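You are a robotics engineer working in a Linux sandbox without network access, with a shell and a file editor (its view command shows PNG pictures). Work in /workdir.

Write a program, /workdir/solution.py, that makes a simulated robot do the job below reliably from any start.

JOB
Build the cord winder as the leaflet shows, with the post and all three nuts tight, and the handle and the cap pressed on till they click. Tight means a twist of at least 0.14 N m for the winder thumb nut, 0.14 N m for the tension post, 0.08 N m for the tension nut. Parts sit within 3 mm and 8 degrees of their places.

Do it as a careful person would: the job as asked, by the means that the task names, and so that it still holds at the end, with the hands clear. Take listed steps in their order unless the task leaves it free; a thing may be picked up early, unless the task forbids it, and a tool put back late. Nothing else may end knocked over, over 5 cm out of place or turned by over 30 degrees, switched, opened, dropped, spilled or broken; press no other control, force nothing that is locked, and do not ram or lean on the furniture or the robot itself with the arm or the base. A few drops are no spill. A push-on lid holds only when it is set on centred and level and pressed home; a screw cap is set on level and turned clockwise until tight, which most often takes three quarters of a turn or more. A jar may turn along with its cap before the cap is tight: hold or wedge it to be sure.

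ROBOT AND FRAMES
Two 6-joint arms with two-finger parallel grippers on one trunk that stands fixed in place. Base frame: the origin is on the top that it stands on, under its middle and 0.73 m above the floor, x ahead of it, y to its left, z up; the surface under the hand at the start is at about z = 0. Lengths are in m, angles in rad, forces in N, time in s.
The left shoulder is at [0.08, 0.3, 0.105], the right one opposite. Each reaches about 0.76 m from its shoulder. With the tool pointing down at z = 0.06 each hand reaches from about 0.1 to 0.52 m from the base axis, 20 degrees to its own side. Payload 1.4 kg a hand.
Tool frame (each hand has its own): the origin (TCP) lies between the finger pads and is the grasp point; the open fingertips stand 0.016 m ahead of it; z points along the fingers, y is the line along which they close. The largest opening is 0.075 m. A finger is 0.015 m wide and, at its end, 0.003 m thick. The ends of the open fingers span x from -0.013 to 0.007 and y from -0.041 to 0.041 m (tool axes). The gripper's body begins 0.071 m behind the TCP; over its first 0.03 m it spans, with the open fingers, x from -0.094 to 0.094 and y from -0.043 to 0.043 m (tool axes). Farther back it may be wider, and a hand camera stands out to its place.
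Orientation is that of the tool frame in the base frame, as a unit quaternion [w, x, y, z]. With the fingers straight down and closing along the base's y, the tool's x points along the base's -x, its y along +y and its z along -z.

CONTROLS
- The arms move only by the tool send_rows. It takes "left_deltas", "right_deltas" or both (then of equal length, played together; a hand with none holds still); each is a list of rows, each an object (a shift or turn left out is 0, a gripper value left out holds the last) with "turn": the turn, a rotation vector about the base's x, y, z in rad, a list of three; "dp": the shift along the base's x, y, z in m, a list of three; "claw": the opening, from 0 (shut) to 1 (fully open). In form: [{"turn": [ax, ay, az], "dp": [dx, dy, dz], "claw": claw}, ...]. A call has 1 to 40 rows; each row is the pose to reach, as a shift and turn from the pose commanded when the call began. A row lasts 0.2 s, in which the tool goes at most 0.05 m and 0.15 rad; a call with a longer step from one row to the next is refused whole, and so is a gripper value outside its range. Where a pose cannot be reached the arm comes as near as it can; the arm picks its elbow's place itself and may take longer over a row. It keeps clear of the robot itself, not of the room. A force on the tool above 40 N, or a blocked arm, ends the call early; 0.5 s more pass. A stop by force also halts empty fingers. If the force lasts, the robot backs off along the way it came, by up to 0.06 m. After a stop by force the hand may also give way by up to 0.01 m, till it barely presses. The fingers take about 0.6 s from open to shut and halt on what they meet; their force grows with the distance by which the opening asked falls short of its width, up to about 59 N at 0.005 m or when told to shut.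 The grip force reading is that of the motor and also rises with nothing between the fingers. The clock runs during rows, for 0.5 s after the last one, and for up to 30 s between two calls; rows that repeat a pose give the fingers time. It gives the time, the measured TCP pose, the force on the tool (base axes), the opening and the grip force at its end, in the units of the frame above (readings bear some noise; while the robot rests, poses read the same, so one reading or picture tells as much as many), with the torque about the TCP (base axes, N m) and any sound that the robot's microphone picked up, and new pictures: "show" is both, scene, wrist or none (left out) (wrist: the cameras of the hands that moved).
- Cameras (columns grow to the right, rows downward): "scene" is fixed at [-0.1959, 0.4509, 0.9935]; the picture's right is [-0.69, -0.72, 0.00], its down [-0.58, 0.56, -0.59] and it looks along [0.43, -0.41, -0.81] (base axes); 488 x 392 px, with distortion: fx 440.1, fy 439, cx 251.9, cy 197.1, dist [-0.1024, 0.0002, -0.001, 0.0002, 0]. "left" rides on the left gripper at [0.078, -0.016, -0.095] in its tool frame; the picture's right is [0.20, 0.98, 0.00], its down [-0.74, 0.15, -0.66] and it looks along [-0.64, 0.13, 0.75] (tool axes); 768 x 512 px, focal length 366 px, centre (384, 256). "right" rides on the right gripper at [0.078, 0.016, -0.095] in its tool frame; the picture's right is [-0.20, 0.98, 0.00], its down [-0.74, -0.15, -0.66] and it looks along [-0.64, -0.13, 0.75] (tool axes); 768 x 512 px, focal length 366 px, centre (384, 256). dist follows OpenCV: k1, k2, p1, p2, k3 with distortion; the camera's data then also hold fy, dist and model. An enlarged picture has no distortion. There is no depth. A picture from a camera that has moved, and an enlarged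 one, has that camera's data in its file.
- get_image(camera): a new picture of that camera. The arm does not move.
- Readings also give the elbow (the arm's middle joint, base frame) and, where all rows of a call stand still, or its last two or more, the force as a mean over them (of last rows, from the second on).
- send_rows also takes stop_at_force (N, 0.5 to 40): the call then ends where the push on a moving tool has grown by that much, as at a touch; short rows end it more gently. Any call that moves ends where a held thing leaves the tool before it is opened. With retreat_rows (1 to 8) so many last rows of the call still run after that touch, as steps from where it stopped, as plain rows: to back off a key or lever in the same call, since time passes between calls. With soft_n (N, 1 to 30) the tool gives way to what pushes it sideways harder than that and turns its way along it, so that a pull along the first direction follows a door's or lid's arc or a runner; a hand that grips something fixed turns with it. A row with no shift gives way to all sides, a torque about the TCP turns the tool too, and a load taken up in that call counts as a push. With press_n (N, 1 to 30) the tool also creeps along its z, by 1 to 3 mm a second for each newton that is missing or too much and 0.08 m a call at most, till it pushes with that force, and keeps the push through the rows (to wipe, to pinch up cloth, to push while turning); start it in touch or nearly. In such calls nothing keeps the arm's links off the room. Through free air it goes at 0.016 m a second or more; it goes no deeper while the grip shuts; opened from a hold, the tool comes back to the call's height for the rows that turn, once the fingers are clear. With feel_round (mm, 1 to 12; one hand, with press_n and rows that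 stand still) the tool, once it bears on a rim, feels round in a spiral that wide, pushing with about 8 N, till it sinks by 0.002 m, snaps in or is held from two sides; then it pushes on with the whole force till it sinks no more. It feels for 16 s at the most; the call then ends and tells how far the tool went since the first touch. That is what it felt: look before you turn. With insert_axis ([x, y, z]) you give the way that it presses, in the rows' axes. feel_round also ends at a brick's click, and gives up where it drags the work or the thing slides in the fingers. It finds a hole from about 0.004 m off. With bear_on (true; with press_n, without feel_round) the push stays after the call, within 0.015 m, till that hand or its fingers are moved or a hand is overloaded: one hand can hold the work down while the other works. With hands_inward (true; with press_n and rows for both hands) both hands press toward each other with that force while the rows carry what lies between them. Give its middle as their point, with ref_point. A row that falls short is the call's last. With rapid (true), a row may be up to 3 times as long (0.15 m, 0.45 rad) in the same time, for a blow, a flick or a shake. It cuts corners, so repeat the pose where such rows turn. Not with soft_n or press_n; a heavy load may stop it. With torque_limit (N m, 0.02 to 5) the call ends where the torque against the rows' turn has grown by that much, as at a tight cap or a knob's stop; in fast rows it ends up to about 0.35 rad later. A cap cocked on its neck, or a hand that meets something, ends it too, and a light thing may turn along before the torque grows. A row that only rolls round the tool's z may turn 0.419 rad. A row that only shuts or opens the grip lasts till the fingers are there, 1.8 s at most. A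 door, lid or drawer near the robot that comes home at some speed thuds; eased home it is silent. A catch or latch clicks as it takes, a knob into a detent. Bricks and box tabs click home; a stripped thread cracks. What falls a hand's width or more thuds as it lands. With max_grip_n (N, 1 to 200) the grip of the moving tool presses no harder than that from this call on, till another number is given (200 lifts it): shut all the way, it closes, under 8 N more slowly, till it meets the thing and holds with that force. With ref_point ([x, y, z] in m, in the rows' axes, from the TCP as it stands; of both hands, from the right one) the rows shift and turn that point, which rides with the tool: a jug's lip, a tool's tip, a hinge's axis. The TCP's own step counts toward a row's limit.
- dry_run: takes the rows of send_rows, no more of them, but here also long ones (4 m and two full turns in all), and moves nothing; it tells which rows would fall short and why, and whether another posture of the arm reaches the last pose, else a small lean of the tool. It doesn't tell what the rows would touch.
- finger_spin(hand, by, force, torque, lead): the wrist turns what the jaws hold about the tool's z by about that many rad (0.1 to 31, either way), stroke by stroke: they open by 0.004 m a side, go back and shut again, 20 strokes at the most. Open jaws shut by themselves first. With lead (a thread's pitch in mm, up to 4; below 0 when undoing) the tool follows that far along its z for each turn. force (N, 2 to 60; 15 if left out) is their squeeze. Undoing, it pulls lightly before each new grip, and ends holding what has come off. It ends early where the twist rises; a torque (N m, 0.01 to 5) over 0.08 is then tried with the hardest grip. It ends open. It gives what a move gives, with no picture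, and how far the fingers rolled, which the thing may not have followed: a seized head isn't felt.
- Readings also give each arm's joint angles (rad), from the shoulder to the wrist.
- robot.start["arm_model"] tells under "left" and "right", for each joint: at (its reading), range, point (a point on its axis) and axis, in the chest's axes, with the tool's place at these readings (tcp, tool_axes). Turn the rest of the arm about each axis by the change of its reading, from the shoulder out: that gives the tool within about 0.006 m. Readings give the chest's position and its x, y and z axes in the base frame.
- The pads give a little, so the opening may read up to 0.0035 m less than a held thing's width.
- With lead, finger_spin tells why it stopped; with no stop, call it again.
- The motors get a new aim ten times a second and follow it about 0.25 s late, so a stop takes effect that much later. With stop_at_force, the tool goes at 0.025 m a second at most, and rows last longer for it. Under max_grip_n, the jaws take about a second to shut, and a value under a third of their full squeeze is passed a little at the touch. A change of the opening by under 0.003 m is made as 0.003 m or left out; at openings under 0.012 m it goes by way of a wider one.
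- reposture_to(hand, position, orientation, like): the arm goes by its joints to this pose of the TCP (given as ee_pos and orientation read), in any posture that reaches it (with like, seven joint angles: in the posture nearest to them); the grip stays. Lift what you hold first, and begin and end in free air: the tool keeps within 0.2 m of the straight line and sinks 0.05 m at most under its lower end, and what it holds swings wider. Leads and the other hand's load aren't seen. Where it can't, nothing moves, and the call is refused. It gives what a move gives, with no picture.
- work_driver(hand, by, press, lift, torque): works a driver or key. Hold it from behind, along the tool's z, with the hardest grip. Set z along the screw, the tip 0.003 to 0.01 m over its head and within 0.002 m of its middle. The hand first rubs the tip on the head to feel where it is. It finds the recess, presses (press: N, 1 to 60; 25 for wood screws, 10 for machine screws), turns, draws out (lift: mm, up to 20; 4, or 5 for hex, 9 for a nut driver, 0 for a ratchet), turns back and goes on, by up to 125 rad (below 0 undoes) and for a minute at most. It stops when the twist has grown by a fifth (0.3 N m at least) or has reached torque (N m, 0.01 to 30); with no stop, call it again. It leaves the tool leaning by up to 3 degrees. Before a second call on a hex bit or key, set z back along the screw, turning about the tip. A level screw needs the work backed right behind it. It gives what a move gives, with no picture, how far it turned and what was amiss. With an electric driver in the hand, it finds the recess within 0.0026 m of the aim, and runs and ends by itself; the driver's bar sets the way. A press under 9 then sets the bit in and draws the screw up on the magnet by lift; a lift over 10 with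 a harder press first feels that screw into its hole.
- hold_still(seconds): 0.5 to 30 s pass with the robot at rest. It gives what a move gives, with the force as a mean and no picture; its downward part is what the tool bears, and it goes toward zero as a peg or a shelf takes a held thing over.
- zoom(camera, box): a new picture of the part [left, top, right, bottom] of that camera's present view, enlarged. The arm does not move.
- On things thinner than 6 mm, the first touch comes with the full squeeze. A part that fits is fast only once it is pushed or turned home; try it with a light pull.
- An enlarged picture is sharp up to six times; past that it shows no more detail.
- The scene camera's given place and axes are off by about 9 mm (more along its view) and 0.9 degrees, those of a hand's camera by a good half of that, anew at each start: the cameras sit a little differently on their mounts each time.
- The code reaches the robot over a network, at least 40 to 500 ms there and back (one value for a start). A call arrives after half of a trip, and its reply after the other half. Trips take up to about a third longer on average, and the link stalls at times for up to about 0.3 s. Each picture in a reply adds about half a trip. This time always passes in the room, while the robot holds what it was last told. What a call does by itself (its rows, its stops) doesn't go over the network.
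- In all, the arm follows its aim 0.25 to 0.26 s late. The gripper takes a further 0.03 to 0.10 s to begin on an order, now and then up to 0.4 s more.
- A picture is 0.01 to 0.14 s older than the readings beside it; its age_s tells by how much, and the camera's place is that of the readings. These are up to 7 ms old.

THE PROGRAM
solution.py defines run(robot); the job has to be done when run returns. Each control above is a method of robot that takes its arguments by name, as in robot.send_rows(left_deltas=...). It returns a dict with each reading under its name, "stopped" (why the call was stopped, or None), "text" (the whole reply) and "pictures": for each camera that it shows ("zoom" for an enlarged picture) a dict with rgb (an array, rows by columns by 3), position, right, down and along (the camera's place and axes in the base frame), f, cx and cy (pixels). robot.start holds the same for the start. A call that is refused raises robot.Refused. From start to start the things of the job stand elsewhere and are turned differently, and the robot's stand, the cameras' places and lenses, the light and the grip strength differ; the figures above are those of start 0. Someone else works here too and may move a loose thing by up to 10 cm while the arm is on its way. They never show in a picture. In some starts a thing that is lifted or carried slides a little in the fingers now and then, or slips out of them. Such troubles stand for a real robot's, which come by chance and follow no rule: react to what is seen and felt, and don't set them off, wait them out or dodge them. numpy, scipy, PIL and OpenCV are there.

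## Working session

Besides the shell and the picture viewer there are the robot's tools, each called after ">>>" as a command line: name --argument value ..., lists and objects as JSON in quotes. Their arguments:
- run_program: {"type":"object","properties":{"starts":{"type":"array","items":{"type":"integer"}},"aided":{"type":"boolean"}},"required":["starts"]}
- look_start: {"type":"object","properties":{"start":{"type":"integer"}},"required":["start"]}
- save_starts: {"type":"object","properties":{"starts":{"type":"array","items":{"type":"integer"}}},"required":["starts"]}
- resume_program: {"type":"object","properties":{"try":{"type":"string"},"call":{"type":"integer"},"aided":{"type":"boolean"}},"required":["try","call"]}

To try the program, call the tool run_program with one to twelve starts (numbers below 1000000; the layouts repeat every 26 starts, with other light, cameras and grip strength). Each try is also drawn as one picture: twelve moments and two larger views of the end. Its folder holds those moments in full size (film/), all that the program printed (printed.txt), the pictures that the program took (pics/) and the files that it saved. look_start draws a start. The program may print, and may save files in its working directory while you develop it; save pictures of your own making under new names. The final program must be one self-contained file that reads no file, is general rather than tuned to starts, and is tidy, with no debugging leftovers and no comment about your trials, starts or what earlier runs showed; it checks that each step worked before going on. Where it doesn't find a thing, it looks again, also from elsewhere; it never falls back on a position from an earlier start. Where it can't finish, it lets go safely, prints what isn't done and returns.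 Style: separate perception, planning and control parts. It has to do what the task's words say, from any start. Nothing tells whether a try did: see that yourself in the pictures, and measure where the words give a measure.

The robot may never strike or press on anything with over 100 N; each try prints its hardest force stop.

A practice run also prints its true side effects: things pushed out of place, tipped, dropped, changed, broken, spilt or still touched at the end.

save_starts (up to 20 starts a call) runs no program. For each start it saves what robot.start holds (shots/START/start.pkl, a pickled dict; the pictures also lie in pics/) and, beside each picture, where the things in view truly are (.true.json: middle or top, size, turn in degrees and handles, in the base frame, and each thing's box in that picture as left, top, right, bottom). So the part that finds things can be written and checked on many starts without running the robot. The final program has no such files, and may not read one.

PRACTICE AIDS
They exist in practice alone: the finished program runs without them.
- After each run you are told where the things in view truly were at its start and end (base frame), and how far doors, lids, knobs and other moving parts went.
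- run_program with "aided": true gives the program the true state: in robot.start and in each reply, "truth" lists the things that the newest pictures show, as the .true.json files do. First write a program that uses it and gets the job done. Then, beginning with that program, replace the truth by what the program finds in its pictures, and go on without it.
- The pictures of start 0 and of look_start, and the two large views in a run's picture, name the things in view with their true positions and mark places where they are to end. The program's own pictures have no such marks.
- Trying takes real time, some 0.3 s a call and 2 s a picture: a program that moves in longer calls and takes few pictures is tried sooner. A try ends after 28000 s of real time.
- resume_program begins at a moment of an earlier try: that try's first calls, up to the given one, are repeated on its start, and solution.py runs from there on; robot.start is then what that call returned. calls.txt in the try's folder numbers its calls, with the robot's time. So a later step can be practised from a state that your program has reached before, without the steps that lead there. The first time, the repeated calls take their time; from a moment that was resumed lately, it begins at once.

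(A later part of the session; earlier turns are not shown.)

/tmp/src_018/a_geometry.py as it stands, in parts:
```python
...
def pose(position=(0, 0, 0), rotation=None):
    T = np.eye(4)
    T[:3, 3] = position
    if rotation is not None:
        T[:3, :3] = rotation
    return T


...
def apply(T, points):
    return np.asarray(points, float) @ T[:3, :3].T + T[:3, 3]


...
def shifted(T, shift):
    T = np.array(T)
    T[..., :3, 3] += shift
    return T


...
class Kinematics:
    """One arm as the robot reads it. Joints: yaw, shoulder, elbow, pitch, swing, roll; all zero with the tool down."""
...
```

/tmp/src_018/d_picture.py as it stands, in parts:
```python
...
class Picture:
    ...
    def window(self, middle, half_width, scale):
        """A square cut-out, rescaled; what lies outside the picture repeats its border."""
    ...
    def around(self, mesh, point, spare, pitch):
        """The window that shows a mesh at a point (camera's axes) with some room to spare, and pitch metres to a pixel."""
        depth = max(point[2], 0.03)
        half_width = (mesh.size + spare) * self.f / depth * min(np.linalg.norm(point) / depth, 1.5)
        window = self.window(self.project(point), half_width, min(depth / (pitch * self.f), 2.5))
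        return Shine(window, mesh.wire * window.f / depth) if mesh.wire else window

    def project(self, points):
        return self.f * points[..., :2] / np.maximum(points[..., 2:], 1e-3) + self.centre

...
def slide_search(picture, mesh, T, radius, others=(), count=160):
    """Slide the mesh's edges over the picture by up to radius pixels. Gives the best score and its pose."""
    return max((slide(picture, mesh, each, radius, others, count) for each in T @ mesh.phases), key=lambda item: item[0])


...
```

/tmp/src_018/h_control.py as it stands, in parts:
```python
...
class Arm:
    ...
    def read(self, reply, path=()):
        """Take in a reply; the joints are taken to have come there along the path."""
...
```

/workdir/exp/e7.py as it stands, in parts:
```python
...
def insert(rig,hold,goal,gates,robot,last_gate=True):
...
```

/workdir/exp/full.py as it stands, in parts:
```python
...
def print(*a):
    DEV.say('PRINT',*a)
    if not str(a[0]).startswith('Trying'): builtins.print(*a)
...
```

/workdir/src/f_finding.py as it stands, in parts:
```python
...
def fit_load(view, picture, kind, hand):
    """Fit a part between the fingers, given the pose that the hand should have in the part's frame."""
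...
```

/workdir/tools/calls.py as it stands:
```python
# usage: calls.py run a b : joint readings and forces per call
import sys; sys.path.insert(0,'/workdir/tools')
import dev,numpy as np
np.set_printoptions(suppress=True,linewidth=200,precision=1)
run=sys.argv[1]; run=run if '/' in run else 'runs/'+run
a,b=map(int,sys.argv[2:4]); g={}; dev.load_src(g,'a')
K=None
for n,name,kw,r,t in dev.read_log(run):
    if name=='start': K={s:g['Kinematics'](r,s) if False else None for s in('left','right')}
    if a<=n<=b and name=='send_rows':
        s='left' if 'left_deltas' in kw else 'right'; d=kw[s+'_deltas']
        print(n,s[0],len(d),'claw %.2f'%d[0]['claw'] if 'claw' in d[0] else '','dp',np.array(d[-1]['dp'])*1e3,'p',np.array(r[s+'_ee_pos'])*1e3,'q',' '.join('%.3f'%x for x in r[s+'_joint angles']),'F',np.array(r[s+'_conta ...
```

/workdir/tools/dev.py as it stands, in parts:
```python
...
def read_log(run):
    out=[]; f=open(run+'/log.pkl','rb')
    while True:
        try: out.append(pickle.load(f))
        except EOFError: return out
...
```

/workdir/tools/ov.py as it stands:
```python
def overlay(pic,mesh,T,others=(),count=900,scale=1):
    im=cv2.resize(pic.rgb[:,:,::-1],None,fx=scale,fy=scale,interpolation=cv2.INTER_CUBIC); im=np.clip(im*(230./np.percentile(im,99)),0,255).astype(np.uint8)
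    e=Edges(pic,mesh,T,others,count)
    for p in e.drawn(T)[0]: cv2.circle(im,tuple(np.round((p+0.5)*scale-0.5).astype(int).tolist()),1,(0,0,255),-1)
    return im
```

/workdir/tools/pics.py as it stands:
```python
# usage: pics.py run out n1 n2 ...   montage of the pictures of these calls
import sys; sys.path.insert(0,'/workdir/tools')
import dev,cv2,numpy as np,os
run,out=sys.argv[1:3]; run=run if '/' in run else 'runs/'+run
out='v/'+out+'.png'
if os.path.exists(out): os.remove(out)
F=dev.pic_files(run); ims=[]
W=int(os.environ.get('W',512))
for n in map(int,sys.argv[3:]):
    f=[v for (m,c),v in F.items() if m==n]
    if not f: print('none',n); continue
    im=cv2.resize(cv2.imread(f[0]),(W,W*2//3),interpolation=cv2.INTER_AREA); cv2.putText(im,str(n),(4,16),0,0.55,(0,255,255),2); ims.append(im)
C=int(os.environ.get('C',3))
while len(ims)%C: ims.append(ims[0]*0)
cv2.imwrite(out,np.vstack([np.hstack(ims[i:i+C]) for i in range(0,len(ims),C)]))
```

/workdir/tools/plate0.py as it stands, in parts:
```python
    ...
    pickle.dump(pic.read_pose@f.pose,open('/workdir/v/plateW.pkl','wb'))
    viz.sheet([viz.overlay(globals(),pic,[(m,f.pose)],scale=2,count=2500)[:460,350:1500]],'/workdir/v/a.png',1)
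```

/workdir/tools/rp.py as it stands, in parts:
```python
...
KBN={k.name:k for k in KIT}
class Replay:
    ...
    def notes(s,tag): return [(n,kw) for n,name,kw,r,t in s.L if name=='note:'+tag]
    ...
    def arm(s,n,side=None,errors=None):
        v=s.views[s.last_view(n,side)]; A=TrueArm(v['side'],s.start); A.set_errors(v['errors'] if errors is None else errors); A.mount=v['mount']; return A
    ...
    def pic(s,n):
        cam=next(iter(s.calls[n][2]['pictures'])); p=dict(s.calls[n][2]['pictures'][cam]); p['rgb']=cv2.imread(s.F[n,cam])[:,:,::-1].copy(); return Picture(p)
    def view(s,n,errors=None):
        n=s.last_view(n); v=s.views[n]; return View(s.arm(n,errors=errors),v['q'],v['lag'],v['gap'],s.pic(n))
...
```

View /workdir/runs/018_start63/film.png

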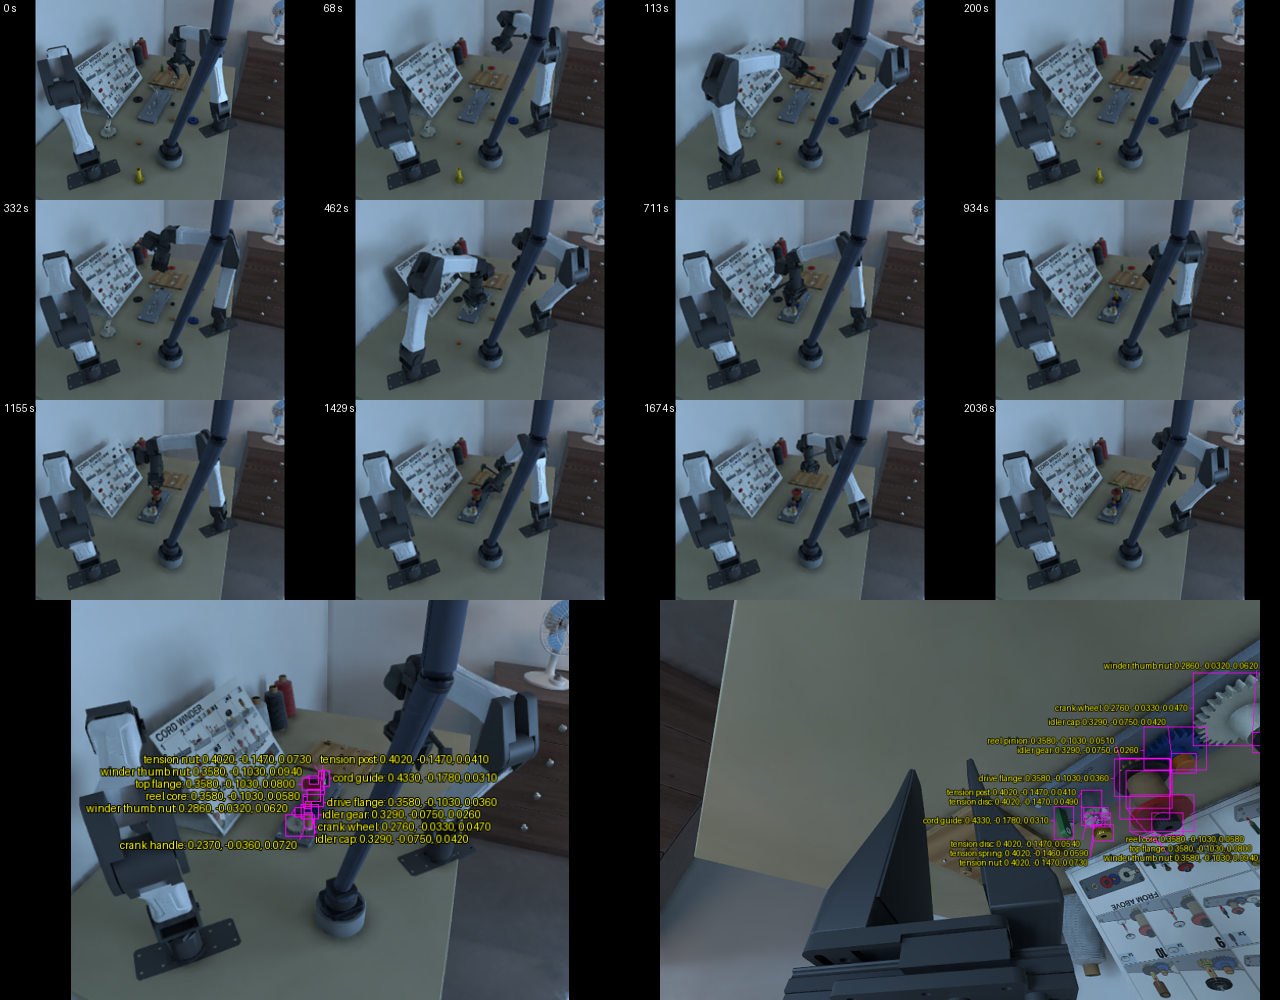

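```bash
cd /workdir; cat tools/oor.py; python tools/oor.py 018 2>&1 | head -20 | cut -c1-330; python tools/calls.py 018_start62 556 566; python - <<'EOF'
import sys; sys.path.insert(0,'tools')
import dev
for n,name,kw,r,t in dev.read_log('runs/018_start62'):
    if n in (560,562,563) and name=='send_rows': print(n,r['text'][:700])
EOF
```

```text
exec(open('/workdir/tools/rp.py').read())
np.set_printoptions(precision=2)
for run in sys.argv[1:]:
    R=Replay(run); last=-100
    for n,(name,kw,r) in R.calls.items():
        if not isinstance(r,dict): continue
        for k,v in r.items():
            if 'out of reach' in k or 'leant' in k:
                side='left' if 'left' in k else 'right'
                if n-last>12 or 'other arm' in str(v) or 'leant' in k or 'posture' in str(v):
                    K=Kinematics(side,R.start); O=Kinematics('left' if side=='right' else 'right',R.start)
                    print(run,n,side,k[:30] if 'leant' in k else '',str(v)[:150],K.from_reply(r),'other',O.from_reply(r))
                last=n
print(K.lower,K.upper)
Traceback (most recent call last):
  File "/workdir/tools/oor.py", line 4, in <module>
    R=Replay(run); last=-100
  File "<string>", line 13, in __init__
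  File "/workdir/tools/dev.py", line 27, in read_log
    out=[]; f=open(run+'/log.pkl','rb')
              ~~~~^^^^^^^^^^^^^^^^^^^^^
FileNotFoundError: [Errno 2] No such file or directory: '/workdir/runs/018/log.pkl'
556 l 17 claw 0.20 dp [ -2.7 166.5   0.8] p [194.4 464.9 169.7] q -0.080 -0.400 0.000 2.325 1.349 2.416 -1.559 F [ 0.7 -1.5  0.7] gap 15.1  
558 l 33 claw 0.20 dp [ 134.3 -540.2  -19.5] p [328.3 -70.7 155. ] q 0.642 0.527 0.000 1.295 1.134 0.913 1.541 F [-0.9  0.7 -0.8] gap 15.1  
560 l 37 claw 0.20 dp [-375.4  218.1   31.9] p [-45.3 144.9 183. ] q 1.574 -0.461 0.000 2.066 1.470 1.169 1.386 F [0.6 0.8 0.4] gap 15.1  
562 l 25 claw 0.20 dp [ -56.1 -115.6  -86.3] p [-87.8 124.2 194. ] q 2.175 -0.183 0.000 1.703 1.410 1.588 0.609 F [ 0.4 -0.9  1.5] gap 15.1  
563 l 1  dp [0. 0. 0.] p [-87.9 124.2 194. ] q 2.175 -0.183 0.000 1.703 1.410 1.588 0.609 F [0.6 0.1 0.3] gap 15.1  
564 l 1 claw 0.20 dp [0. 0. 0.] p [-87.9 124.2 194. ] q 2.175 -0.183 0.000 1.703 1.410 1.588 0.609 F [ 0.5 -0.5  0.8] gap 15.1  
565 l 6  dp [ 0.3 -1.2 31.2] p [-87.9 124.2 194. ] q 2.175 -0.183 0.000 1.703 1.410 1.588 0.609 F [0.8 0.  0.7] gap 15.1  
566 l 1  dp [0. 0. 0.] p [-87.9 124.2 194. ] q 2.175 -0.183 0.000 1.703 1.410 1.588 0.609 F [ 1.1 -0.7  0.9] gap 15.1  
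560 clock: 1165.3
left_ee_pos: [-0.0453, 0.1449, 0.183]
left_orientation: [-0.196, 0.099, 0.974, -0.051]
left_contact_force: [0.6, 0.8, 0.4]
left_moment: [0.0, 0.0, -0.02]
left_finger_gap: 0.0151
left_finger_force: 0.2
left_joint angles: [1.574, -0.461, 0.0, 2.066, 1.47, 1.169, 1.386]
left_elbow: [0.0599, 0.3981, 0.341]
right_ee_pos: [0.2004, -0.3, 0.1702]
right_orientation: [0.075, -0.003, 0.997, 0.001]
right_contact_force: [-0.1, 1.0, -0.8]
right_moment: [0.01, -0.03, -0.05]
right_finger_gap: 0.0148
right_finger_force: 0.0
right_joint angles: [-0.002, -0.445, 0.0, 1.97, 1.468, 1.567, -0.007]
right_elbow: [-0.034, -0.2998, 0.3431]
left joints allow a turn about the tool's z of: [3.84, -0.524]
c
562 clock: 1170.7
left_ee_pos: [-0.0878, 0.1242, 0.194]
left_orientation: [0.027, 0.7, 0.706, -0.102]
left_contact_force: [0.4, -0.9, 1.5]
left_moment: [0.04, 0.03, -0.05]
left_finger_gap: 0.0151
left_finger_force: 0.0
left_joint angles: [2.175, -0.183, 0.0, 1.703, 1.41, 1.588, 0.609]
left_elbow: [0.0759, 0.3229, 0.3651]
left hand out of reach, approached as far as the arm can: row 20 (row 20: the arm would meet the robot's body; short by 0.006 m and 0.017 rad)
right_ee_pos: [0.2004, -0.3, 0.1702]
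right_orientation: [0.075, -0.003, 0.997, 0.001]
right_contact_force: [0.2, 0.2, -0.5]
right_moment: [0.05, -0.04, -0.02]
right_finger_gap: 0.0148
right_finger_force: 0.1
right_joint angles: [-0.002, -
563 clock: 1171.5
left_ee_pos: [-0.0879, 0.1242, 0.194]
left_orientation: [0.027, 0.7, 0.706, -0.102]
left_contact_force: [0.6, 0.1, 0.3]
left_mean force: [0.24, -0.01, 0.35]
left_moment: [0.03, 0.02, -0.04]
left_finger_gap: 0.0151
left_finger_force: 0.2
left_joint angles: [2.175, -0.183, 0.0, 1.703, 1.41, 1.588, 0.609]
left_elbow: [0.0759, 0.3229, 0.3651]
right_ee_pos: [0.2004, -0.3, 0.1702]
right_orientation: [0.075, -0.003, 0.997, 0.001]
right_contact_force: [0.5, 1.5, -0.7]
right_mean force: [0.21, 0.76, -0.94]
right_moment: [0.0, -0.01, -0.01]
right_finger_gap: 0.0148
right_finger_force: 0.1
right_joint angles: [-0.002, -0.445, 0.0, 1.97, 1.468, 1.567, -0.007]
right_elbow: [-0.034, -0.2998,
```

```bash
cd /workdir; for r in 55 60 61 63 64; do echo == $r; grep -v "riddle\| search \|stroke\|twist \|board sup\|colour" runs/018_start$r/log.txt | tr -s ' ' | grep -B5 -A2 "cannot reach" | cut -c1-170; done
```

```text
== 55
 786 check sup 0.79 vis 0.90 [-0.6 -0.6 0.9 0.1 -0.3 1.2]
 786 STEP tension spring t 1764 cpu 155
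 789 inspect tension spring right [ 570. -294.7 19. ] 0/z12/0.57/1.00 90/z12/0.38/0.25 90/z12/0.38/0.25 lead 0.27
 789 plan 3.7 ('right', 16) 
 792 refit sup 0.47 [-1.7 -0.4 -1.7] doubt 1.7
 792 PRINT Trying again, as the right arm cannot reach that far
 798 inspect tension spring right [ 568.9 -294. 18.9] 0/z12/0.66/1.00 99/z14/0.55/0.65 lead 0.20
 798 plan 3.8 ('right', 24) 
== 60
 883 check sup 0.74 vis 0.92 [-0.15 0.14 -0.11 -0.76 0.04 -0.61]
 883 STEP tension spring t 1810 cpu 225
 886 inspect tension spring right [409.1 3.8 7. ] 0/z-0/0.65/1.00 lead 0.38
 886 plan 3.1 ('left', 8) 
 890 refit sup 0.46 [-0.9 -0. -1.4] doubt 1.6
 890 PRINT Trying again, as the left arm cannot reach that far
 896 inspect tension spring left [408.5 3.6 6.8] 0/z-0/0.58/1.00 lead 0.31
 896 plan 3.2 ('left', 8) 
 899 refit sup 0.47 [-0.5 0.4 -4. ] doubt 1.6
 899 PRINT Trying again, as the left arm cannot reach that far
 905 inspect tension spring left [408. 2.9 6.8] 0/z0/0.66/1.00 95/z2/0.57/0.66 lead 0.20
 905 plan 3.3 ('right', 8) 
 909 refit sup 0.48 [-0.4 -2.2 -2.3] doubt 1.6
 909 PRINT Trying again, as the right arm cannot reach that far
 915 inspect tension spring right [409. 2.7 6.9] 0/z-0/0.63/1.00 90/z-0/0.37/0.18 lead 0.34
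 915 plan 3.4 ('left', 16) 
== 61
 878 check sup 0.68 vis 0.90 [ 0.27 0.24 -0.01 -0.37 -0.1 0.46]
 878 STEP tension spring t 1744 cpu 164
 881 inspect tension spring right [ 182. -151.4 8.5] 0/z-0/0.60/1.00 lead 0.33
 881 plan 3.0 ('right', 0) 
 884 refit sup 0.49 [ 1. 1.1 -1. ] doubt 1.2
 884 PRINT Trying again, as the right arm cannot reach that far
 890 inspect tension spring right [ 182.1 -150.3 6.9] 0/z-0/0.59/1.00 lead 0.32
 890 plan 3.0 ('right', 8) 
== 63
 881 check sup 0.71 vis 0.94 [-0.1 -0.27 -0.14 -0.71 0.27 0.78]
 881 STEP tension spring t 1697 cpu 179
 884 inspect tension spring right [ 428.7 -270.3 7. ] 0/z-0/0.63/1.00 90/z-0/0.36/0.14 lead 0.34
 884 plan 3.0 ('right', 0) 
 888 refit sup 0.50 [-0.2 2.1 -3. ] doubt 1.4
 888 PRINT Trying again, as the right arm cannot reach that far
 894 inspect tension spring right [ 428.8 -270.5 6.9] 0/z-0/0.64/1.00 lead 0.37
 894 plan 3.0 ('right', 0) 
== 64
 918 load sup 0.27 [ 0.1 -0.1 -0.1 0. 1.1 0. ]
 924 gate 23.6 try 3 droop 0.7 [ 0.3 -0.1 27.4] [-0.3 0.2 22.3] [-0.1 0.3 4.2] true z 83 (est 81.9) tilt 2 yaw 1
 926 load sup 0.27 [-0. -0.11 0.05 0.05 -0.1 0.09]
 930 gate 23.6 try 4 droop -0.4 [ 0.2 -0.4 25.9] [-0. -0.1 21.6] [ 0.6 -1.9 5.3] true z 82 (est 81.2) tilt 3 yaw 1
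 932 load sup 0.33 [ -5.3 0.3 3.4 -5.8 0.8 -120.1]
 932 PRINT Trying again, as the right arm cannot reach that far
 936 load sup 0.22 [ 0.3 -0.1 -0.2 0. 1.1 0.1]
 949 inspect tension spring right [ 119.7 -559.3 7. ] 0/z-0/0.64/1.00 90/z-0/0.33/0.01 lead 0.37
 949 plan 2.8 ('right', 0) 
 952 refit sup 0.58 [-1.4 -0.3 -0.4] doubt 1.3
 952 PRINT Trying again, as the right arm cannot reach that far
 958 inspect tension spring right [ 112.1 -561.8 6.9] 0/z-0/0.60/1.00 lead 0.33
 958 plan 2.8 ('right', 0) 
```

```bash
cd /workdir; sed -n 125,192p src/b_mesh.py; grep -v "riddle\| search \|stroke\|twist \|board sup\|colour" runs/018_start64/log.txt | tr -s ' ' | awk '$1>=885 && $1<=975' | cut -c1-170; W=500 C=3 python tools/pics.py 018_start64 a 900 906 932
```

```text
    def centre_of_mass(self):
        volumes = self.areas * np.einsum("ij,ij->i", self.normals, self.middles)
        return 0.75 * volumes @ self.middles / volumes.sum()

    def resting_normals(self):
        """The outward normals of the faces of the convex hull on which the mesh can lie, the lowest way first."""
        faces, centre = ConvexHull(self.vertices).equations, self.centre_of_mass()
        heights = -(faces[:, :3] @ centre + faces[:, 3])
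        feet = centre + heights[:, None] * faces[:, :3]
        stable = (feet @ faces[:, :3].T + faces[:, 3]).max(1) < 0.1 * MM
        return faces[stable, :3][np.argsort(heights[stable])]

    def facing(self, eye):
        return (np.einsum("ij,ij->i", self.normals, eye - self.middles) > 0) & (self.areas > 1e-11)

    def reach_of_rays(self, eye, points):
        """How far along each ray from the eye to a point the mesh is met, as a share of the way."""
        rays = points - eye
        share = np.full(len(points), np.inf)
        near = np.linalg.norm(np.cross(unit(rays), self.centre - eye), axis=1) < self.size
        if near.any():
            quads = self.quads[self.facing(eye)]
            a, b, c = (self.vertices[np.vstack([quads[:, :3], quads[:, [0, 2, 3]]])] - eye).transpose(1, 0, 2)
            volume = np.einsum("ij,ij->i", a, np.cross(b, c))
            solid = np.abs(volume) > 1e-13
            weights = [(rays[near] @ (np.cross(p, q)[solid] / volume[solid, None]).T)
                       for p, q in ((b, c), (c, a), (a, b))]
            inside = (weights[0] >= 0) & (weights[1] >= 0) & (weights[2] >= 0)
            share[near] = 1 / np.maximum((sum(weights) * inside).max(1, initial=0), 1e-9)
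        return share

    def hides(self, eye, points, slack=0.6 * MM):
        return self.reach_of_rays(eye, points) < 1 - slack / np.linalg.norm(points - eye, axis=1)

    def edge_points(self, eye, count):
        """Evenly spread points on the creases and contours that face the eye.

        Gives the points, the edges' directions (the front face lies to their left), and the angle between points."""
        front = self.facing(eye)[self.sides]
        contour = front[:, 0] != front[:, 1]
        chosen = np.flatnonzero(contour | (self.sharp & front[:, 0]))
        ends = np.where(front[chosen, :1], self.edges[chosen], self.edges[chosen, ::-1])
        a, b = self.vertices[ends.T]
        lengths = np.linalg.norm(unit(b - eye) - unit(a - eye), axis=1)
        total = np.cumsum(lengths)
        marks = (np.arange(count) + 0.5) * total[-1] / count
        index = np.searchsorted(total, marks)
        along = 1 - (total[index] - marks) / lengths[index]
        return a[index] + (b - a)[index] * along[:, None], unit(b - a)[index], total[-1] / count


class Coil(Mesh):
    """A spring: a tube to the touch, and a shining wire to the eye. heights: where each of its turns begins or ends, in mm."""

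    wire, phases = 0.9 * MM, hinged(twist(EZ), full_circle(6))

    def __init__(self, radius, heights):
        super().__init__(tube(radius - 0.4, radius + 0.4, 0, heights[0] + heights[-1], 20))
        self.radius, self.heights, self.pitches = radius, heights, np.array([0.25, 0.12, 0.2]) * MM

    def hides(self, eye, points):
        return np.zeros(len(points), bool)

    def edge_points(self, eye, count):
        turns = np.linspace(0, len(self.heights) - 1, count)
        points = np.c_[self.radius * np.cos(2 * np.pi * turns), self.radius * np.sin(2 * np.pi * turns),
                       np.interp(turns, np.arange(len(self.heights)), self.heights)] * MM
        return points, unit(np.gradient(points, axis=0)), (4 + 7 * np.linalg.norm(unit(eye)[:2])) * self.size / np.linalg.norm(eye) / count
 888 refit sup 0.59 [ 0.56 0.75 -0.08] doubt 1.3
 891 touch below 4.0 4.2 [ 0.4 -0.4 7.7]
 894 closed gap 8.3 of 9.4 [ 1. -0. 0.9] [-1.1 0.2 -0.4]
 898 load sup 0.20 [-0.06 -0.11 -0.12 0.03 0.89 0.27]
 898 hover lean 0 gap 8.3 [-0.39 0.55 0.2 0.05 0.05 -0.06] true z 93 (est 92.4) tilt 0 yaw 1
 902 gate 23.6 try 0 droop -0.7 [-0.5 -0.1 25.8] [ 0.1 -0.8 21.4] [ 2.1 -1.2 6.6] true z 82 (est 81.0) tilt 0 yaw 1
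 904 load sup 0.26 [ 0.08 -0.13 -0.13 0.05 0.9 0.23]
 911 gate 23.6 try 1 droop 1.8 [ 0.5 -0.3 26.7] [ 0.2 -0.3 21.9] [-0.2 -1.4 4.5] true z 83 (est 81.5) tilt 1 yaw 1
 913 load sup 0.27 [ 0.02 -0.1 0.03 0.06 0.59 0.09]
 916 gate 23.6 try 2 droop 0.3 [-0.4 0. 26.4] [-0.5 0.5 22.4] [ 0.6 -1.3 7.6] true z 83 (est 82.0) tilt 1 yaw 1
 918 load sup 0.27 [ 0.1 -0.1 -0.1 0. 1.1 0. ]
 924 gate 23.6 try 3 droop 0.7 [ 0.3 -0.1 27.4] [-0.3 0.2 22.3] [-0.1 0.3 4.2] true z 83 (est 81.9) tilt 2 yaw 1
 926 load sup 0.27 [-0. -0.11 0.05 0.05 -0.1 0.09]
 930 gate 23.6 try 4 droop -0.4 [ 0.2 -0.4 25.9] [-0. -0.1 21.6] [ 0.6 -1.9 5.3] true z 82 (est 81.2) tilt 3 yaw 1
 932 load sup 0.33 [ -5.3 0.3 3.4 -5.8 0.8 -120.1]
 932 PRINT Trying again, as the right arm cannot reach that far
 936 load sup 0.22 [ 0.3 -0.1 -0.2 0. 1.1 0.1]
 949 inspect tension spring right [ 119.7 -559.3 7. ] 0/z-0/0.64/1.00 90/z-0/0.33/0.01 lead 0.37
 949 plan 2.8 ('right', 0) 
 952 refit sup 0.58 [-1.4 -0.3 -0.4] doubt 1.3
 952 PRINT Trying again, as the right arm cannot reach that far
 958 inspect tension spring right [ 112.1 -561.8 6.9] 0/z-0/0.60/1.00 lead 0.33
 958 plan 2.8 ('right', 0) 
 962 refit sup 0.54 [-0.43 0.51 0.4 ] doubt 1.3
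 965 touch below 4.0 3.6 [-1. -1.5 8.5]
 967 closed gap 8.5 of 9.4 [ 0.5 -1.3 1.2] [0.2 0.2 0.3]
 971 load sup 0.29 [ -6.8 0.8 3. -0.3 -24.1 -0.1]
 971 hover lean 24 gap 8.5 [-0.5 0.69 0.17 0.03 0.03 0.06] true z 94 (est 90.2) tilt 0 yaw 119
 974 load sup 0.26 [ 0.04 -0.11 -0.27 -0. -0.51 0.17]
 974 hover lean 25 gap 8.5 [ 0.11 0.05 0.37 0.08 -0.02 0.05] true z 98 (est 93.5) tilt 23 yaw 92
none 900
none 906
```

```bash
cd /workdir; cat tools/ov.py; grep -h "" /dev/null; for r in runs/018_*/ runs/017_*/; do echo -n "$(basename $r): "; awk '/STEP tension spring/{f=1} /STEP cord guide/{f=0} f' $r/log.txt | grep "load sup\|gate\|hover" | tr -s ' ' | awk '{ if ($2=="load") printf "%s:L%s ",$1,$4; else if ($2=="hover") printf "(lean %s) ",$4; else printf "g " }'; echo; done
```

```text
def overlay(pic,mesh,T,others=(),count=900,scale=1):
    im=cv2.resize(pic.rgb[:,:,::-1],None,fx=scale,fy=scale,interpolation=cv2.INTER_CUBIC); im=np.clip(im*(230./np.percentile(im,99)),0,255).astype(np.uint8)
    e=Edges(pic,mesh,T,others,count)
    for p in e.drawn(T)[0]: cv2.circle(im,tuple(np.round((p+0.5)*scale-0.5).astype(int).tolist()),1,(0,0,255),-1)
    return im
018_start52: 851:L0.30 (lean 0) g 860:L0.24 g 869:L0.25 
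018_start53: 816:L0.37 (lean 23) g 821:L0.34 
018_start55: 813:L0.38 (lean 23) g 818:L0.32 
018_start56: 966:L0.38 (lean 17) g 975:L0.38 
018_start57: 
018_start58: 928:L0.34 (lean 32) g 937:L0.28 
018_start59: 
018_start60: 929:L0.29 (lean 17) g 938:L0.28 
018_start61: 904:L0.35 (lean 10) g 910:L0.29 
018_start62: 
018_start63: 907:L0.32 (lean 0) g 914:L0.30 
018_start64: 898:L0.20 (lean 0) g 904:L0.26 g 913:L0.27 g 918:L0.27 g 926:L0.27 g 932:L0.33 936:L0.22 971:L0.29 (lean 24) 974:L0.26 (lean 25) g 982:L0.25 1034:L0.28 1058:L0.22 (lean 0) g 1067:L0.23 
017_start26: 830:L0.29 (lean 1) g 836:L0.24 
017_start27: 859:L0.36 (lean 23) g 868:L0.35 
017_start28: 918:L0.34 (lean 8) g 924:L0.34 
017_start29: 
017_start30: 881:L0.37 (lean 15) g 886:L0.37 g 892:L0.36 
017_start31: 
017_start32: 
017_start33: 968:L0.30 (lean 8) g 974:L0.30 
017_start35: 
017_start36: 
017_start37: 949:L0.27 (lean 8) g 956:L0.26 
017_start38: 874:L0.22 (lean 0) g 880:L0.23 
```

```bash
cd /workdir; cat > tools/t21.py <<'EOF'
# overlays of load fits: t21.py run:n ...
exec(open('/workdir/tools/rp.py').read()); exec(open('/workdir/tools/ov.py').read())
ims=[]; Rs={}
for a in sys.argv[1:]:
    run,n=a.split(':'); n=int(n); R=Rs.setdefault(run,None) or Replay(run); Rs[run]=R
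    kw=dict(R.notes('load'))[n]; v=R.view(kw['view']); pic=R.pic(n); kind=KBN[kw['kind']]
    T0=inv(v.arm.mount)@inv(kw['hand']); f=fit_load(v,pic,kind,kw['hand'])
    w=pic.window(pic.project(apply(T0,kind.mesh.centre)),(kind.mesh.size+7*MM)*pic.f/apply(T0,kind.mesh.centre)[2],1)
    w=pic.window(pic.project(apply(T0,kind.mesh.centre)),w.width/2,300/w.width)
    raw=np.clip(w.rgb[:,:,::-1]*(230./np.percentile(w.rgb,99)),0,255).astype(np.uint8)
    o=overlay(w,kind.mesh,f.pose,v.hand_parts,250)
    cv2.putText(o,'%s %.2f'%(a[-8:],f.support),(2,14),0,0.5,(0,255,255),1)
    ims.append(np.vstack([raw[:300,:300],o[:300,:300]]))
while len(ims)%5: ims.append(ims[0]*0)
cv2.imwrite('/workdir/v/a.png',np.vstack([np.hstack(ims[i:i+5]) for i in range(0,len(ims),5)]))
EOF
python tools/t21.py 018_start64:898 018_start64:932 018_start64:971 018_start64:1058 017_start38:874 018_start52:851 018_start63:907 018_start55:813 018_start60:929 017_start37:949
```

```text
(no output)
```

View /workdir/v/a.png

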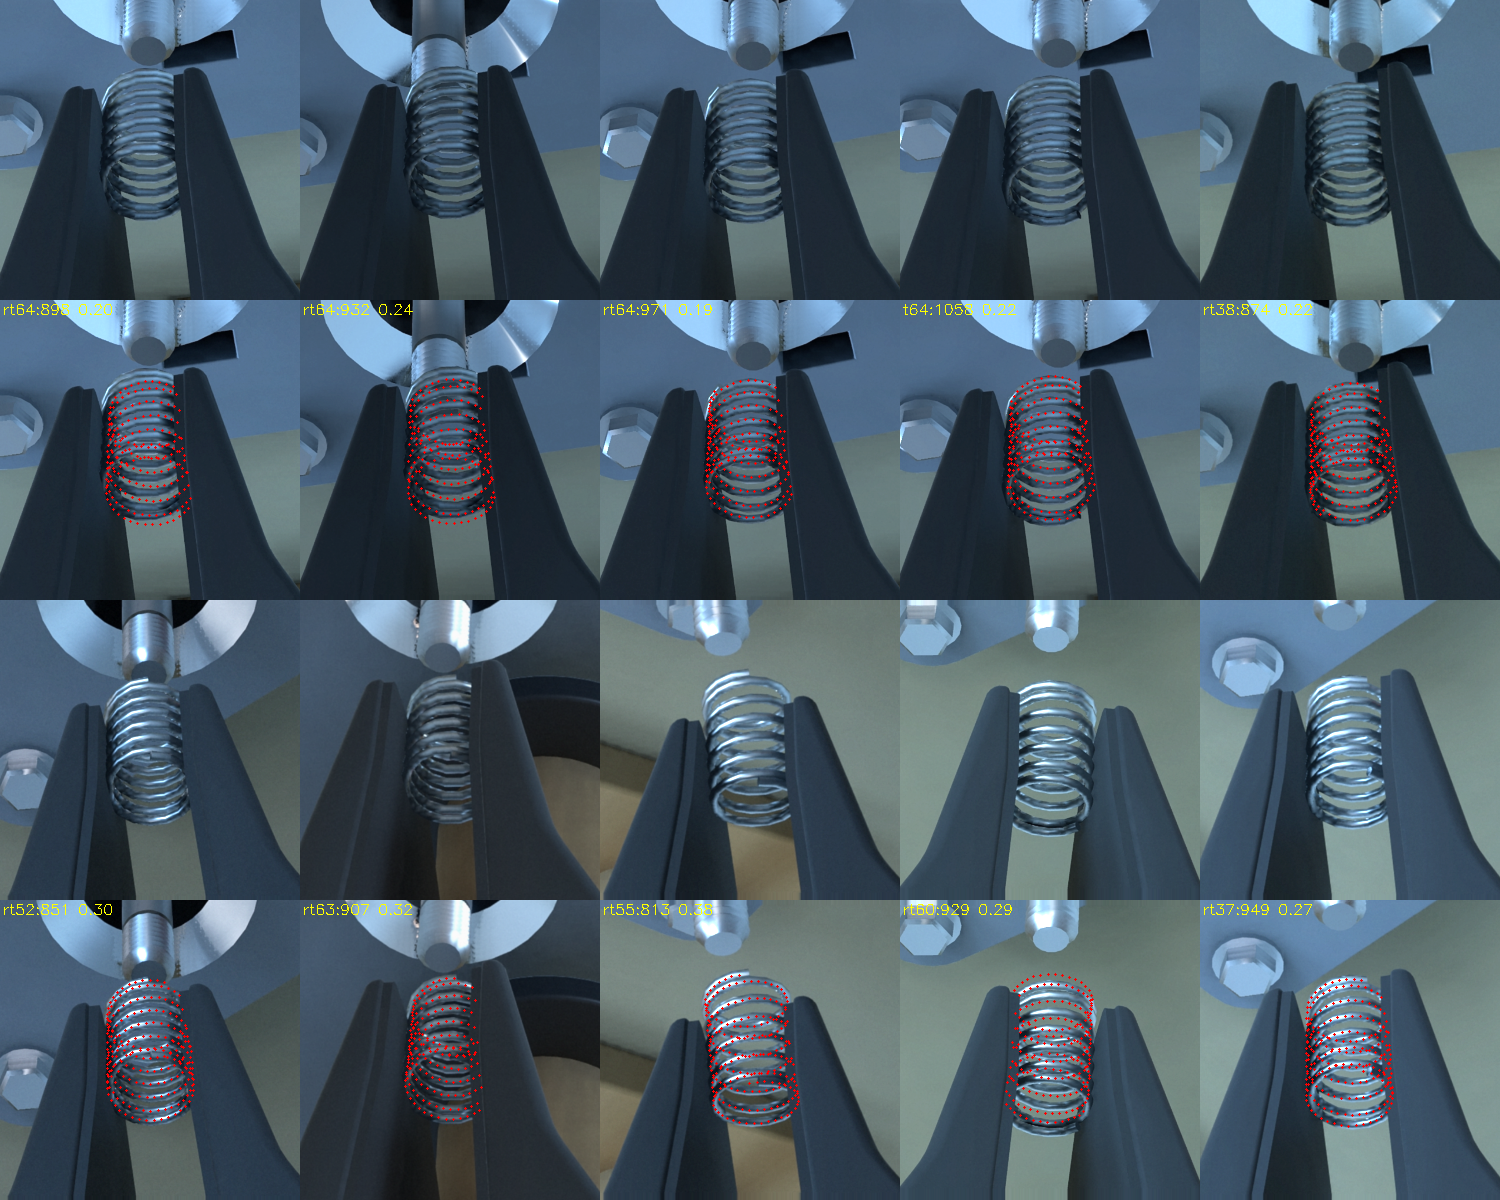

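```bash
cd /workdir; cat > /tmp/t.py <<'EOF'
s=open('/workdir/tools/t21.py').read()
s=s.replace("f=fit_load(v,pic,kind,kw['hand'])","f=alt(v,pic,kind,kw['hand'])").replace("ims=[]; Rs={}",'''ims=[]; Rs={}
def alt(view,picture,kind,hand):
    tc=inv(view.arm.mount); T0=tc@inv(hand)
    window = picture.around(kind.mesh, apply(T0, kind.mesh.centre), 6 * MM, 0.12*MM)
    sl=[slide_search(window,kind.mesh,tc@shifted(inv(hand),[x*MM,0,0]),2,view.hand_parts,300)+(x,) for x in np.arange(-4,4.1,0.5)]
    sc,T,x=max(sl,key=lambda i:i[0]); print(a,x,' '.join('%.0f'%(100*i[0]) for i in sl))
    return Fit(T,0,sc,1,1)
''')
exec(s)
EOF
python /tmp/t.py 018_start64:898 018_start64:932 018_start64:971 018_start64:1058 017_start38:874 018_start52:851 018_start63:907 018_start55:813 018_start60:929 017_start37:949
```

```text
018_start64:898 -3.0 12 13 15 13 11 8 8 6 4 2 2 2 3 7 8 9 10
018_start64:932 -4.0 13 8 8 7 6 4 3 2 -0 0 -2 -2 3 6 11 10 10
018_start64:971 3.0 11 9 6 2 -0 -1 -1 -2 -3 -3 0 3 8 12 13 12 10
018_start64:1058 4.0 14 11 7 6 4 2 1 -1 -3 -6 -1 2 6 8 11 12 14
017_start38:874 4.0 5 3 0 -2 -4 -5 -5 -7 -9 -6 -5 -0 4 7 9 9 10
018_start52:851 -0.5 4 5 5 6 7 8 10 13 13 10 6 0 -3 -3 -2 -3 -2
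018_start63:907 0.0 5 4 3 4 7 6 7 15 16 14 9 3 2 0 -1 -2 -2
018_start55:813 -0.5 19 19 16 18 19 19 24 29 28 26 20 13 8 3 3 3 4
018_start60:929 -2.0 8 6 6 11 16 15 14 11 9 6 4 3 3 1 -1 0 1
017_start37:949 -0.5 12 11 11 13 11 10 13 14 13 10 4 1 -1 0 1 1 -0
```

View /workdir/v/a.png

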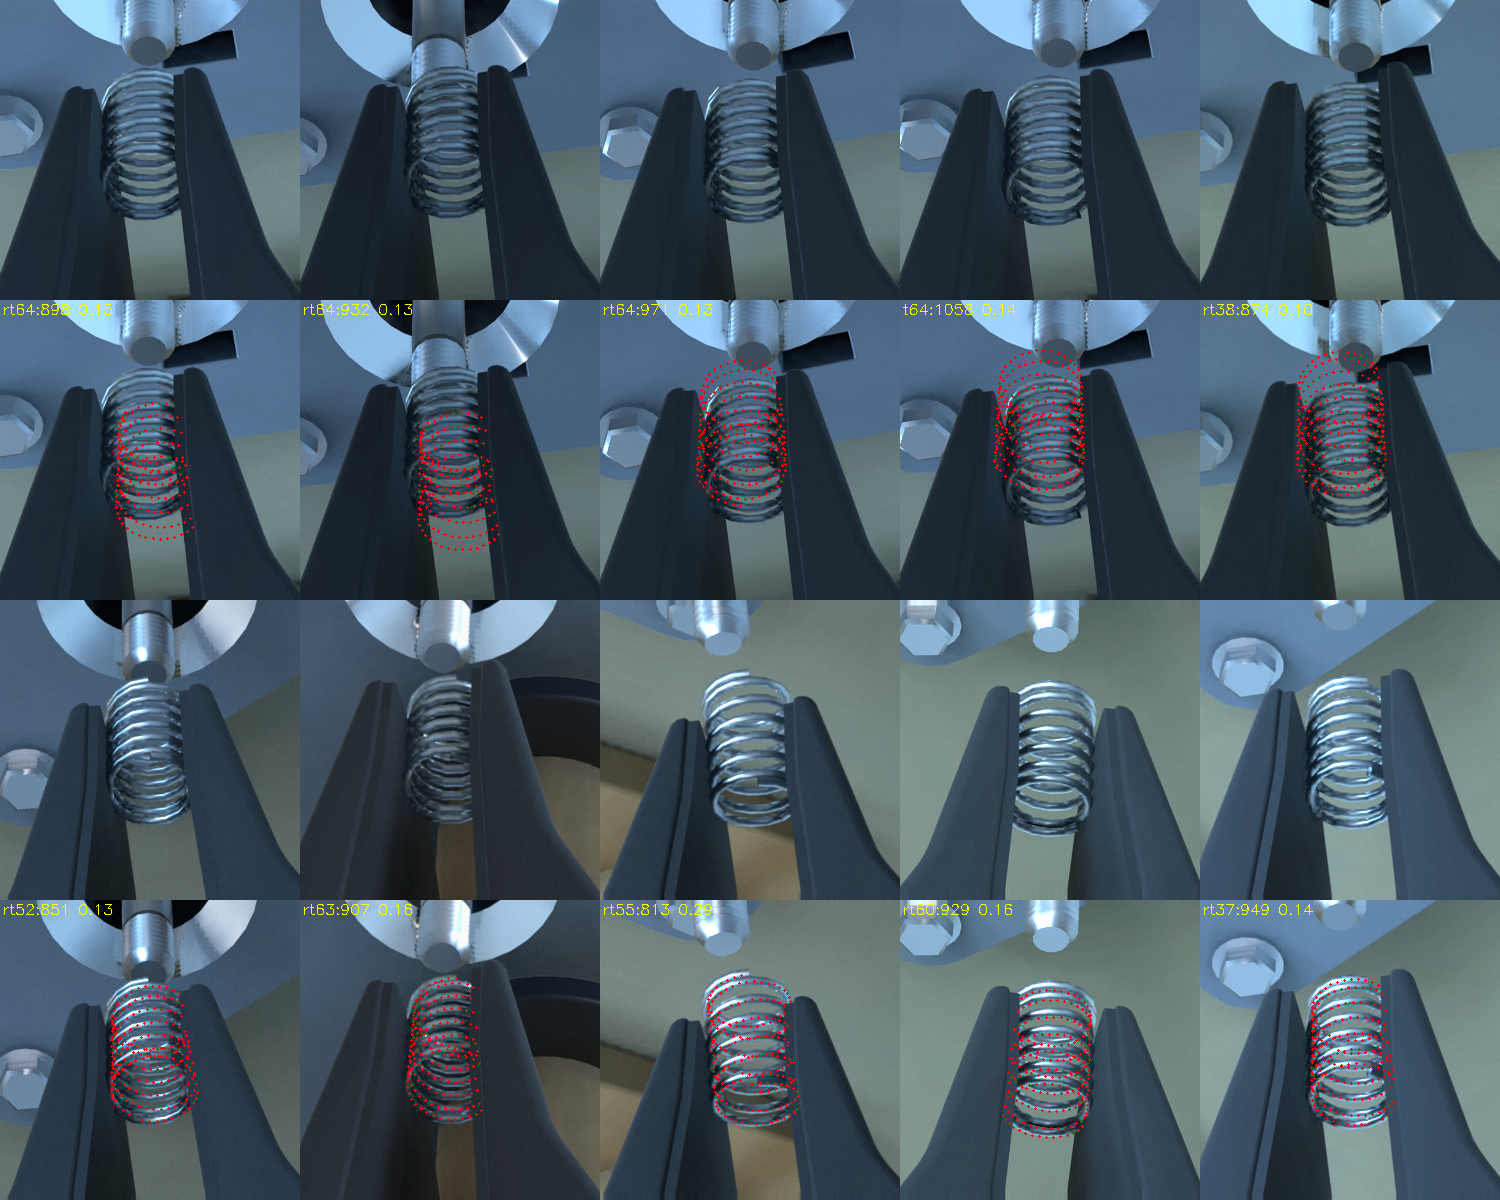

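```bash
cd /workdir; cat > /tmp/t.py <<'EOF'
exec(open('/workdir/tools/rp.py').read())
rows=[];ev=[]
for run in sorted(glob.glob('runs/01[3-8]*')):
    try: L=dev.read_log(run)
    except Exception: continue
    K={s:Kinematics(s,L[0][3]) for s in('left','right')}; last=-99
    for n,name,kw,r,t in L:
        if name!='send_rows' or 'left_ee_pos' not in r: continue
        s='left' if 'left_deltas' in kw else 'right'
        w,x,y,z=r[s+'_orientation']; T=pose(r[s+'_ee_pos'],Rotation.from_quat([x,y,z,w]).as_matrix())
        g=apply(T,Kinematics.GUARD[:,:3]); d=np.linalg.norm(g[:,:2],axis=1)*1e3
        e=[str(v) for k,v in r.items() if 'out of reach' in k]
        if e:
            if n-last>12 and (d-Kinematics.GUARD[:,3]*1e3).min()<80: print('EVENT',run,n,s,T[:3,3]*1e3,d,e[0][:90])
            last=n
        elif n-last>12: rows.append((d,run,n,T[:3,3]*1e3,g[:,2]*1e3))
for i in range(4):
    print('sphere',i)
    seen=set()
    for d,run,n,p,z in sorted(rows,key=lambda r:r[0][i]):
        if run in seen: continue
        seen.add(run); print('  ',run,n,p,d,'z %.0f'%z[i])
        if len(seen)>3: break
EOF
python /tmp/t.py; cat exp/dry.py | head -40
```

```text
EVENT runs/014_start0 1162 left [ 32.4 122.4 252. ] [148.9 206.9 222.3 163.7] row 9 (row 9: joint 4 at its end (1 is at the shoulder); short by 0.008 m and 0.122 rad)
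EVENT runs/014_start2 1054 left [-134.3   93.3  206.2] [140.4 242.5 233.  132.3] row 40 (row 40: the arm would meet the robot's body; short by 0.03 m and 0.07 rad)
EVENT runs/014_start2 1082 left [-174.1   90.4  283. ] [164.1 259.3 251.6 150.6] row 2 (row 2: the arm would meet the robot's body; short by 0.013 m and 0.017 rad)
EVENT runs/014_start2 1131 left [-35.7 113.5 139.9] [117.7 160.8 181.6 118.6] row 27 (row 27: the arm would meet the robot's body; short by 0.017 m and 0.052 rad)
EVENT runs/014_start8 245 left [134.3 185.9  48. ] [206.6 289.7 273.7 197.4] row 3 (row 3: the arm would meet the robot's body; short by 0.006 m and 0.0 rad)
EVENT runs/014_start8 271 left [135.7 184.   97.4] [196.6 245.4 227.  181.8] row 1 (row 1: joint 4 at its end (1 is at the shoulder); short by 0.006 m and 0.035 rad)
EVENT runs/017_start29 290 right [   8.6 -175.2   31.9] [155.8 211.2 229.4 148.7] row 3 (row 3: the arm would meet the robot's body; short by 0.004 m and 0.0 rad)
EVENT runs/018_start62 562 left [-87.8 124.2 194. ] [133.9 225.4 235.7 127.3] row 20 (row 20: the arm would meet the robot's body; short by 0.006 m and 0.017 rad)
sphere 0
   runs/018_start53 256 [ 94.8 -14.1  19.1] [ 93.4 125.8 146.4  94.6] z 59
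   runs/014_start0 1639 [-14.7 -97.3  87.8] [101.1 183.  198.3 109.7] z 124
   runs/014_start1 168 [102.5 -56.9  76.8] [105.8 161.1 178.8 102.9] z 117
   runs/017_start28 219 [  22.4 -107.8  110.6] [110.3 189.7 166.5 121. ] z 127
sphere 1
   runs/017_start26 134 [106.9  39.5  70.2] [130.8  65.7  95.6 136.9] z 153
   runs/017_start37 315 [123.1  78.   61.2] [166.7  66.5  90.4 174.4] z 146
   runs/017_start28 277 [105.   -7.2  23.4] [120.   67.8  96.9 125.5] z 107
   runs/018_start63 106 [ 58.1  87.9 158.1] [140.2  72.   87.5 158.7] z 249
sphere 2
   runs/017_start30 565 [103.5  -6.7  24.4] [121.5  82.7  52.9 128. ] z 107
   runs/018_start56 486 [119.5  79.9  83.4] [163.6  97.9  71.  170.9] z 168
   runs/017_start27 252 [156.   52.   90.3] [178.5  97.5  73.7 181.7] z 159
   runs/018_start58 137 [159.   16.2  92.3] [167.3 105.3  77.6 168.4] z 165
sphere 3
   runs/018_start53 256 [ 94.8 -14.1  19.1] [ 93.4 125.8 146.4  94.6] z 85
   runs/014_start1 168 [102.5 -56.9  76.8] [105.8 161.1 178.8 102.9] z 143
   runs/017_start27 177 [  69.5 -110.2   55. ] [112.8 205.9 215.7 107. ] z 126
   runs/014_start0 1639 [-14.7 -97.3  87.8] [101.1 183.  198.3 109.7] z 147
import pickle,re,time
class _D:
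    def __getattr__(s,k): return lambda *a,**kw:None
DEV=_D()
def run(robot):
    rig=Rig(robot); out=[]; t0=time.time()
    rng=np.random.default_rng(int(abs(robot.start['left_ee_pos'][0])*1e6+abs(robot.start['right_ee_pos'][2])*1e4))
    for arm in rig.arms.values(): arm.reposture(Rig.PARKED)
    def probe(arm,qs):
        steps=[difference(T,arm.sent) for T in arm.kinematics.forward(np.array(qs))]
        try: r=robot.dry_run(**{arm.side+'_deltas':[{'dp':s[:3].tolist(),'turn':s[3:].tolist()} for s in steps]})['text']
        except robot.Refused as e: r='REFUSED '+str(e)
        out.append((arm.side,np.array(qs),r)); m=re.search(r'rows? (\d+)',r)
        if len(out)<5: print(r[:500])
        return int(m.group(1)) if m and not r.startswith('REF') and 'short' in r else None
    while time.time()-t0<240:
        arm=rig.arms[['left','right'][rng.integers(2)]]; K=arm.kinematics; near=rng.random()<0.6
        while True:
            q=rng.uniform([-0.4 if near else 0.9,-1.2,-0.9,-1.5,-0.9,-2],[0.4 if near else 2.55,1.0,1.3,-0.06,0.9,2]); q=Rig.sided(arm,q); T=K.forward(q)
            if 0.01<T[2,3]<0.3 and T[2,2]<-0.5 and (not near or np.linalg.norm((T[:3,3]-K.origin)[:2])<0.19): break
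        via=np.array([0,0,0,-0.1,0,0.]); qs=[via,*np.linspace(via,q,20)[1:]]
        k=probe(arm,qs)
        if k and k>2: probe(arm,[*qs[:k-2][::3],*np.linspace(qs[k-3],qs[k-1],20)])
    pickle.dump(out,open('dry.pkl','wb')); print(len(out))
```

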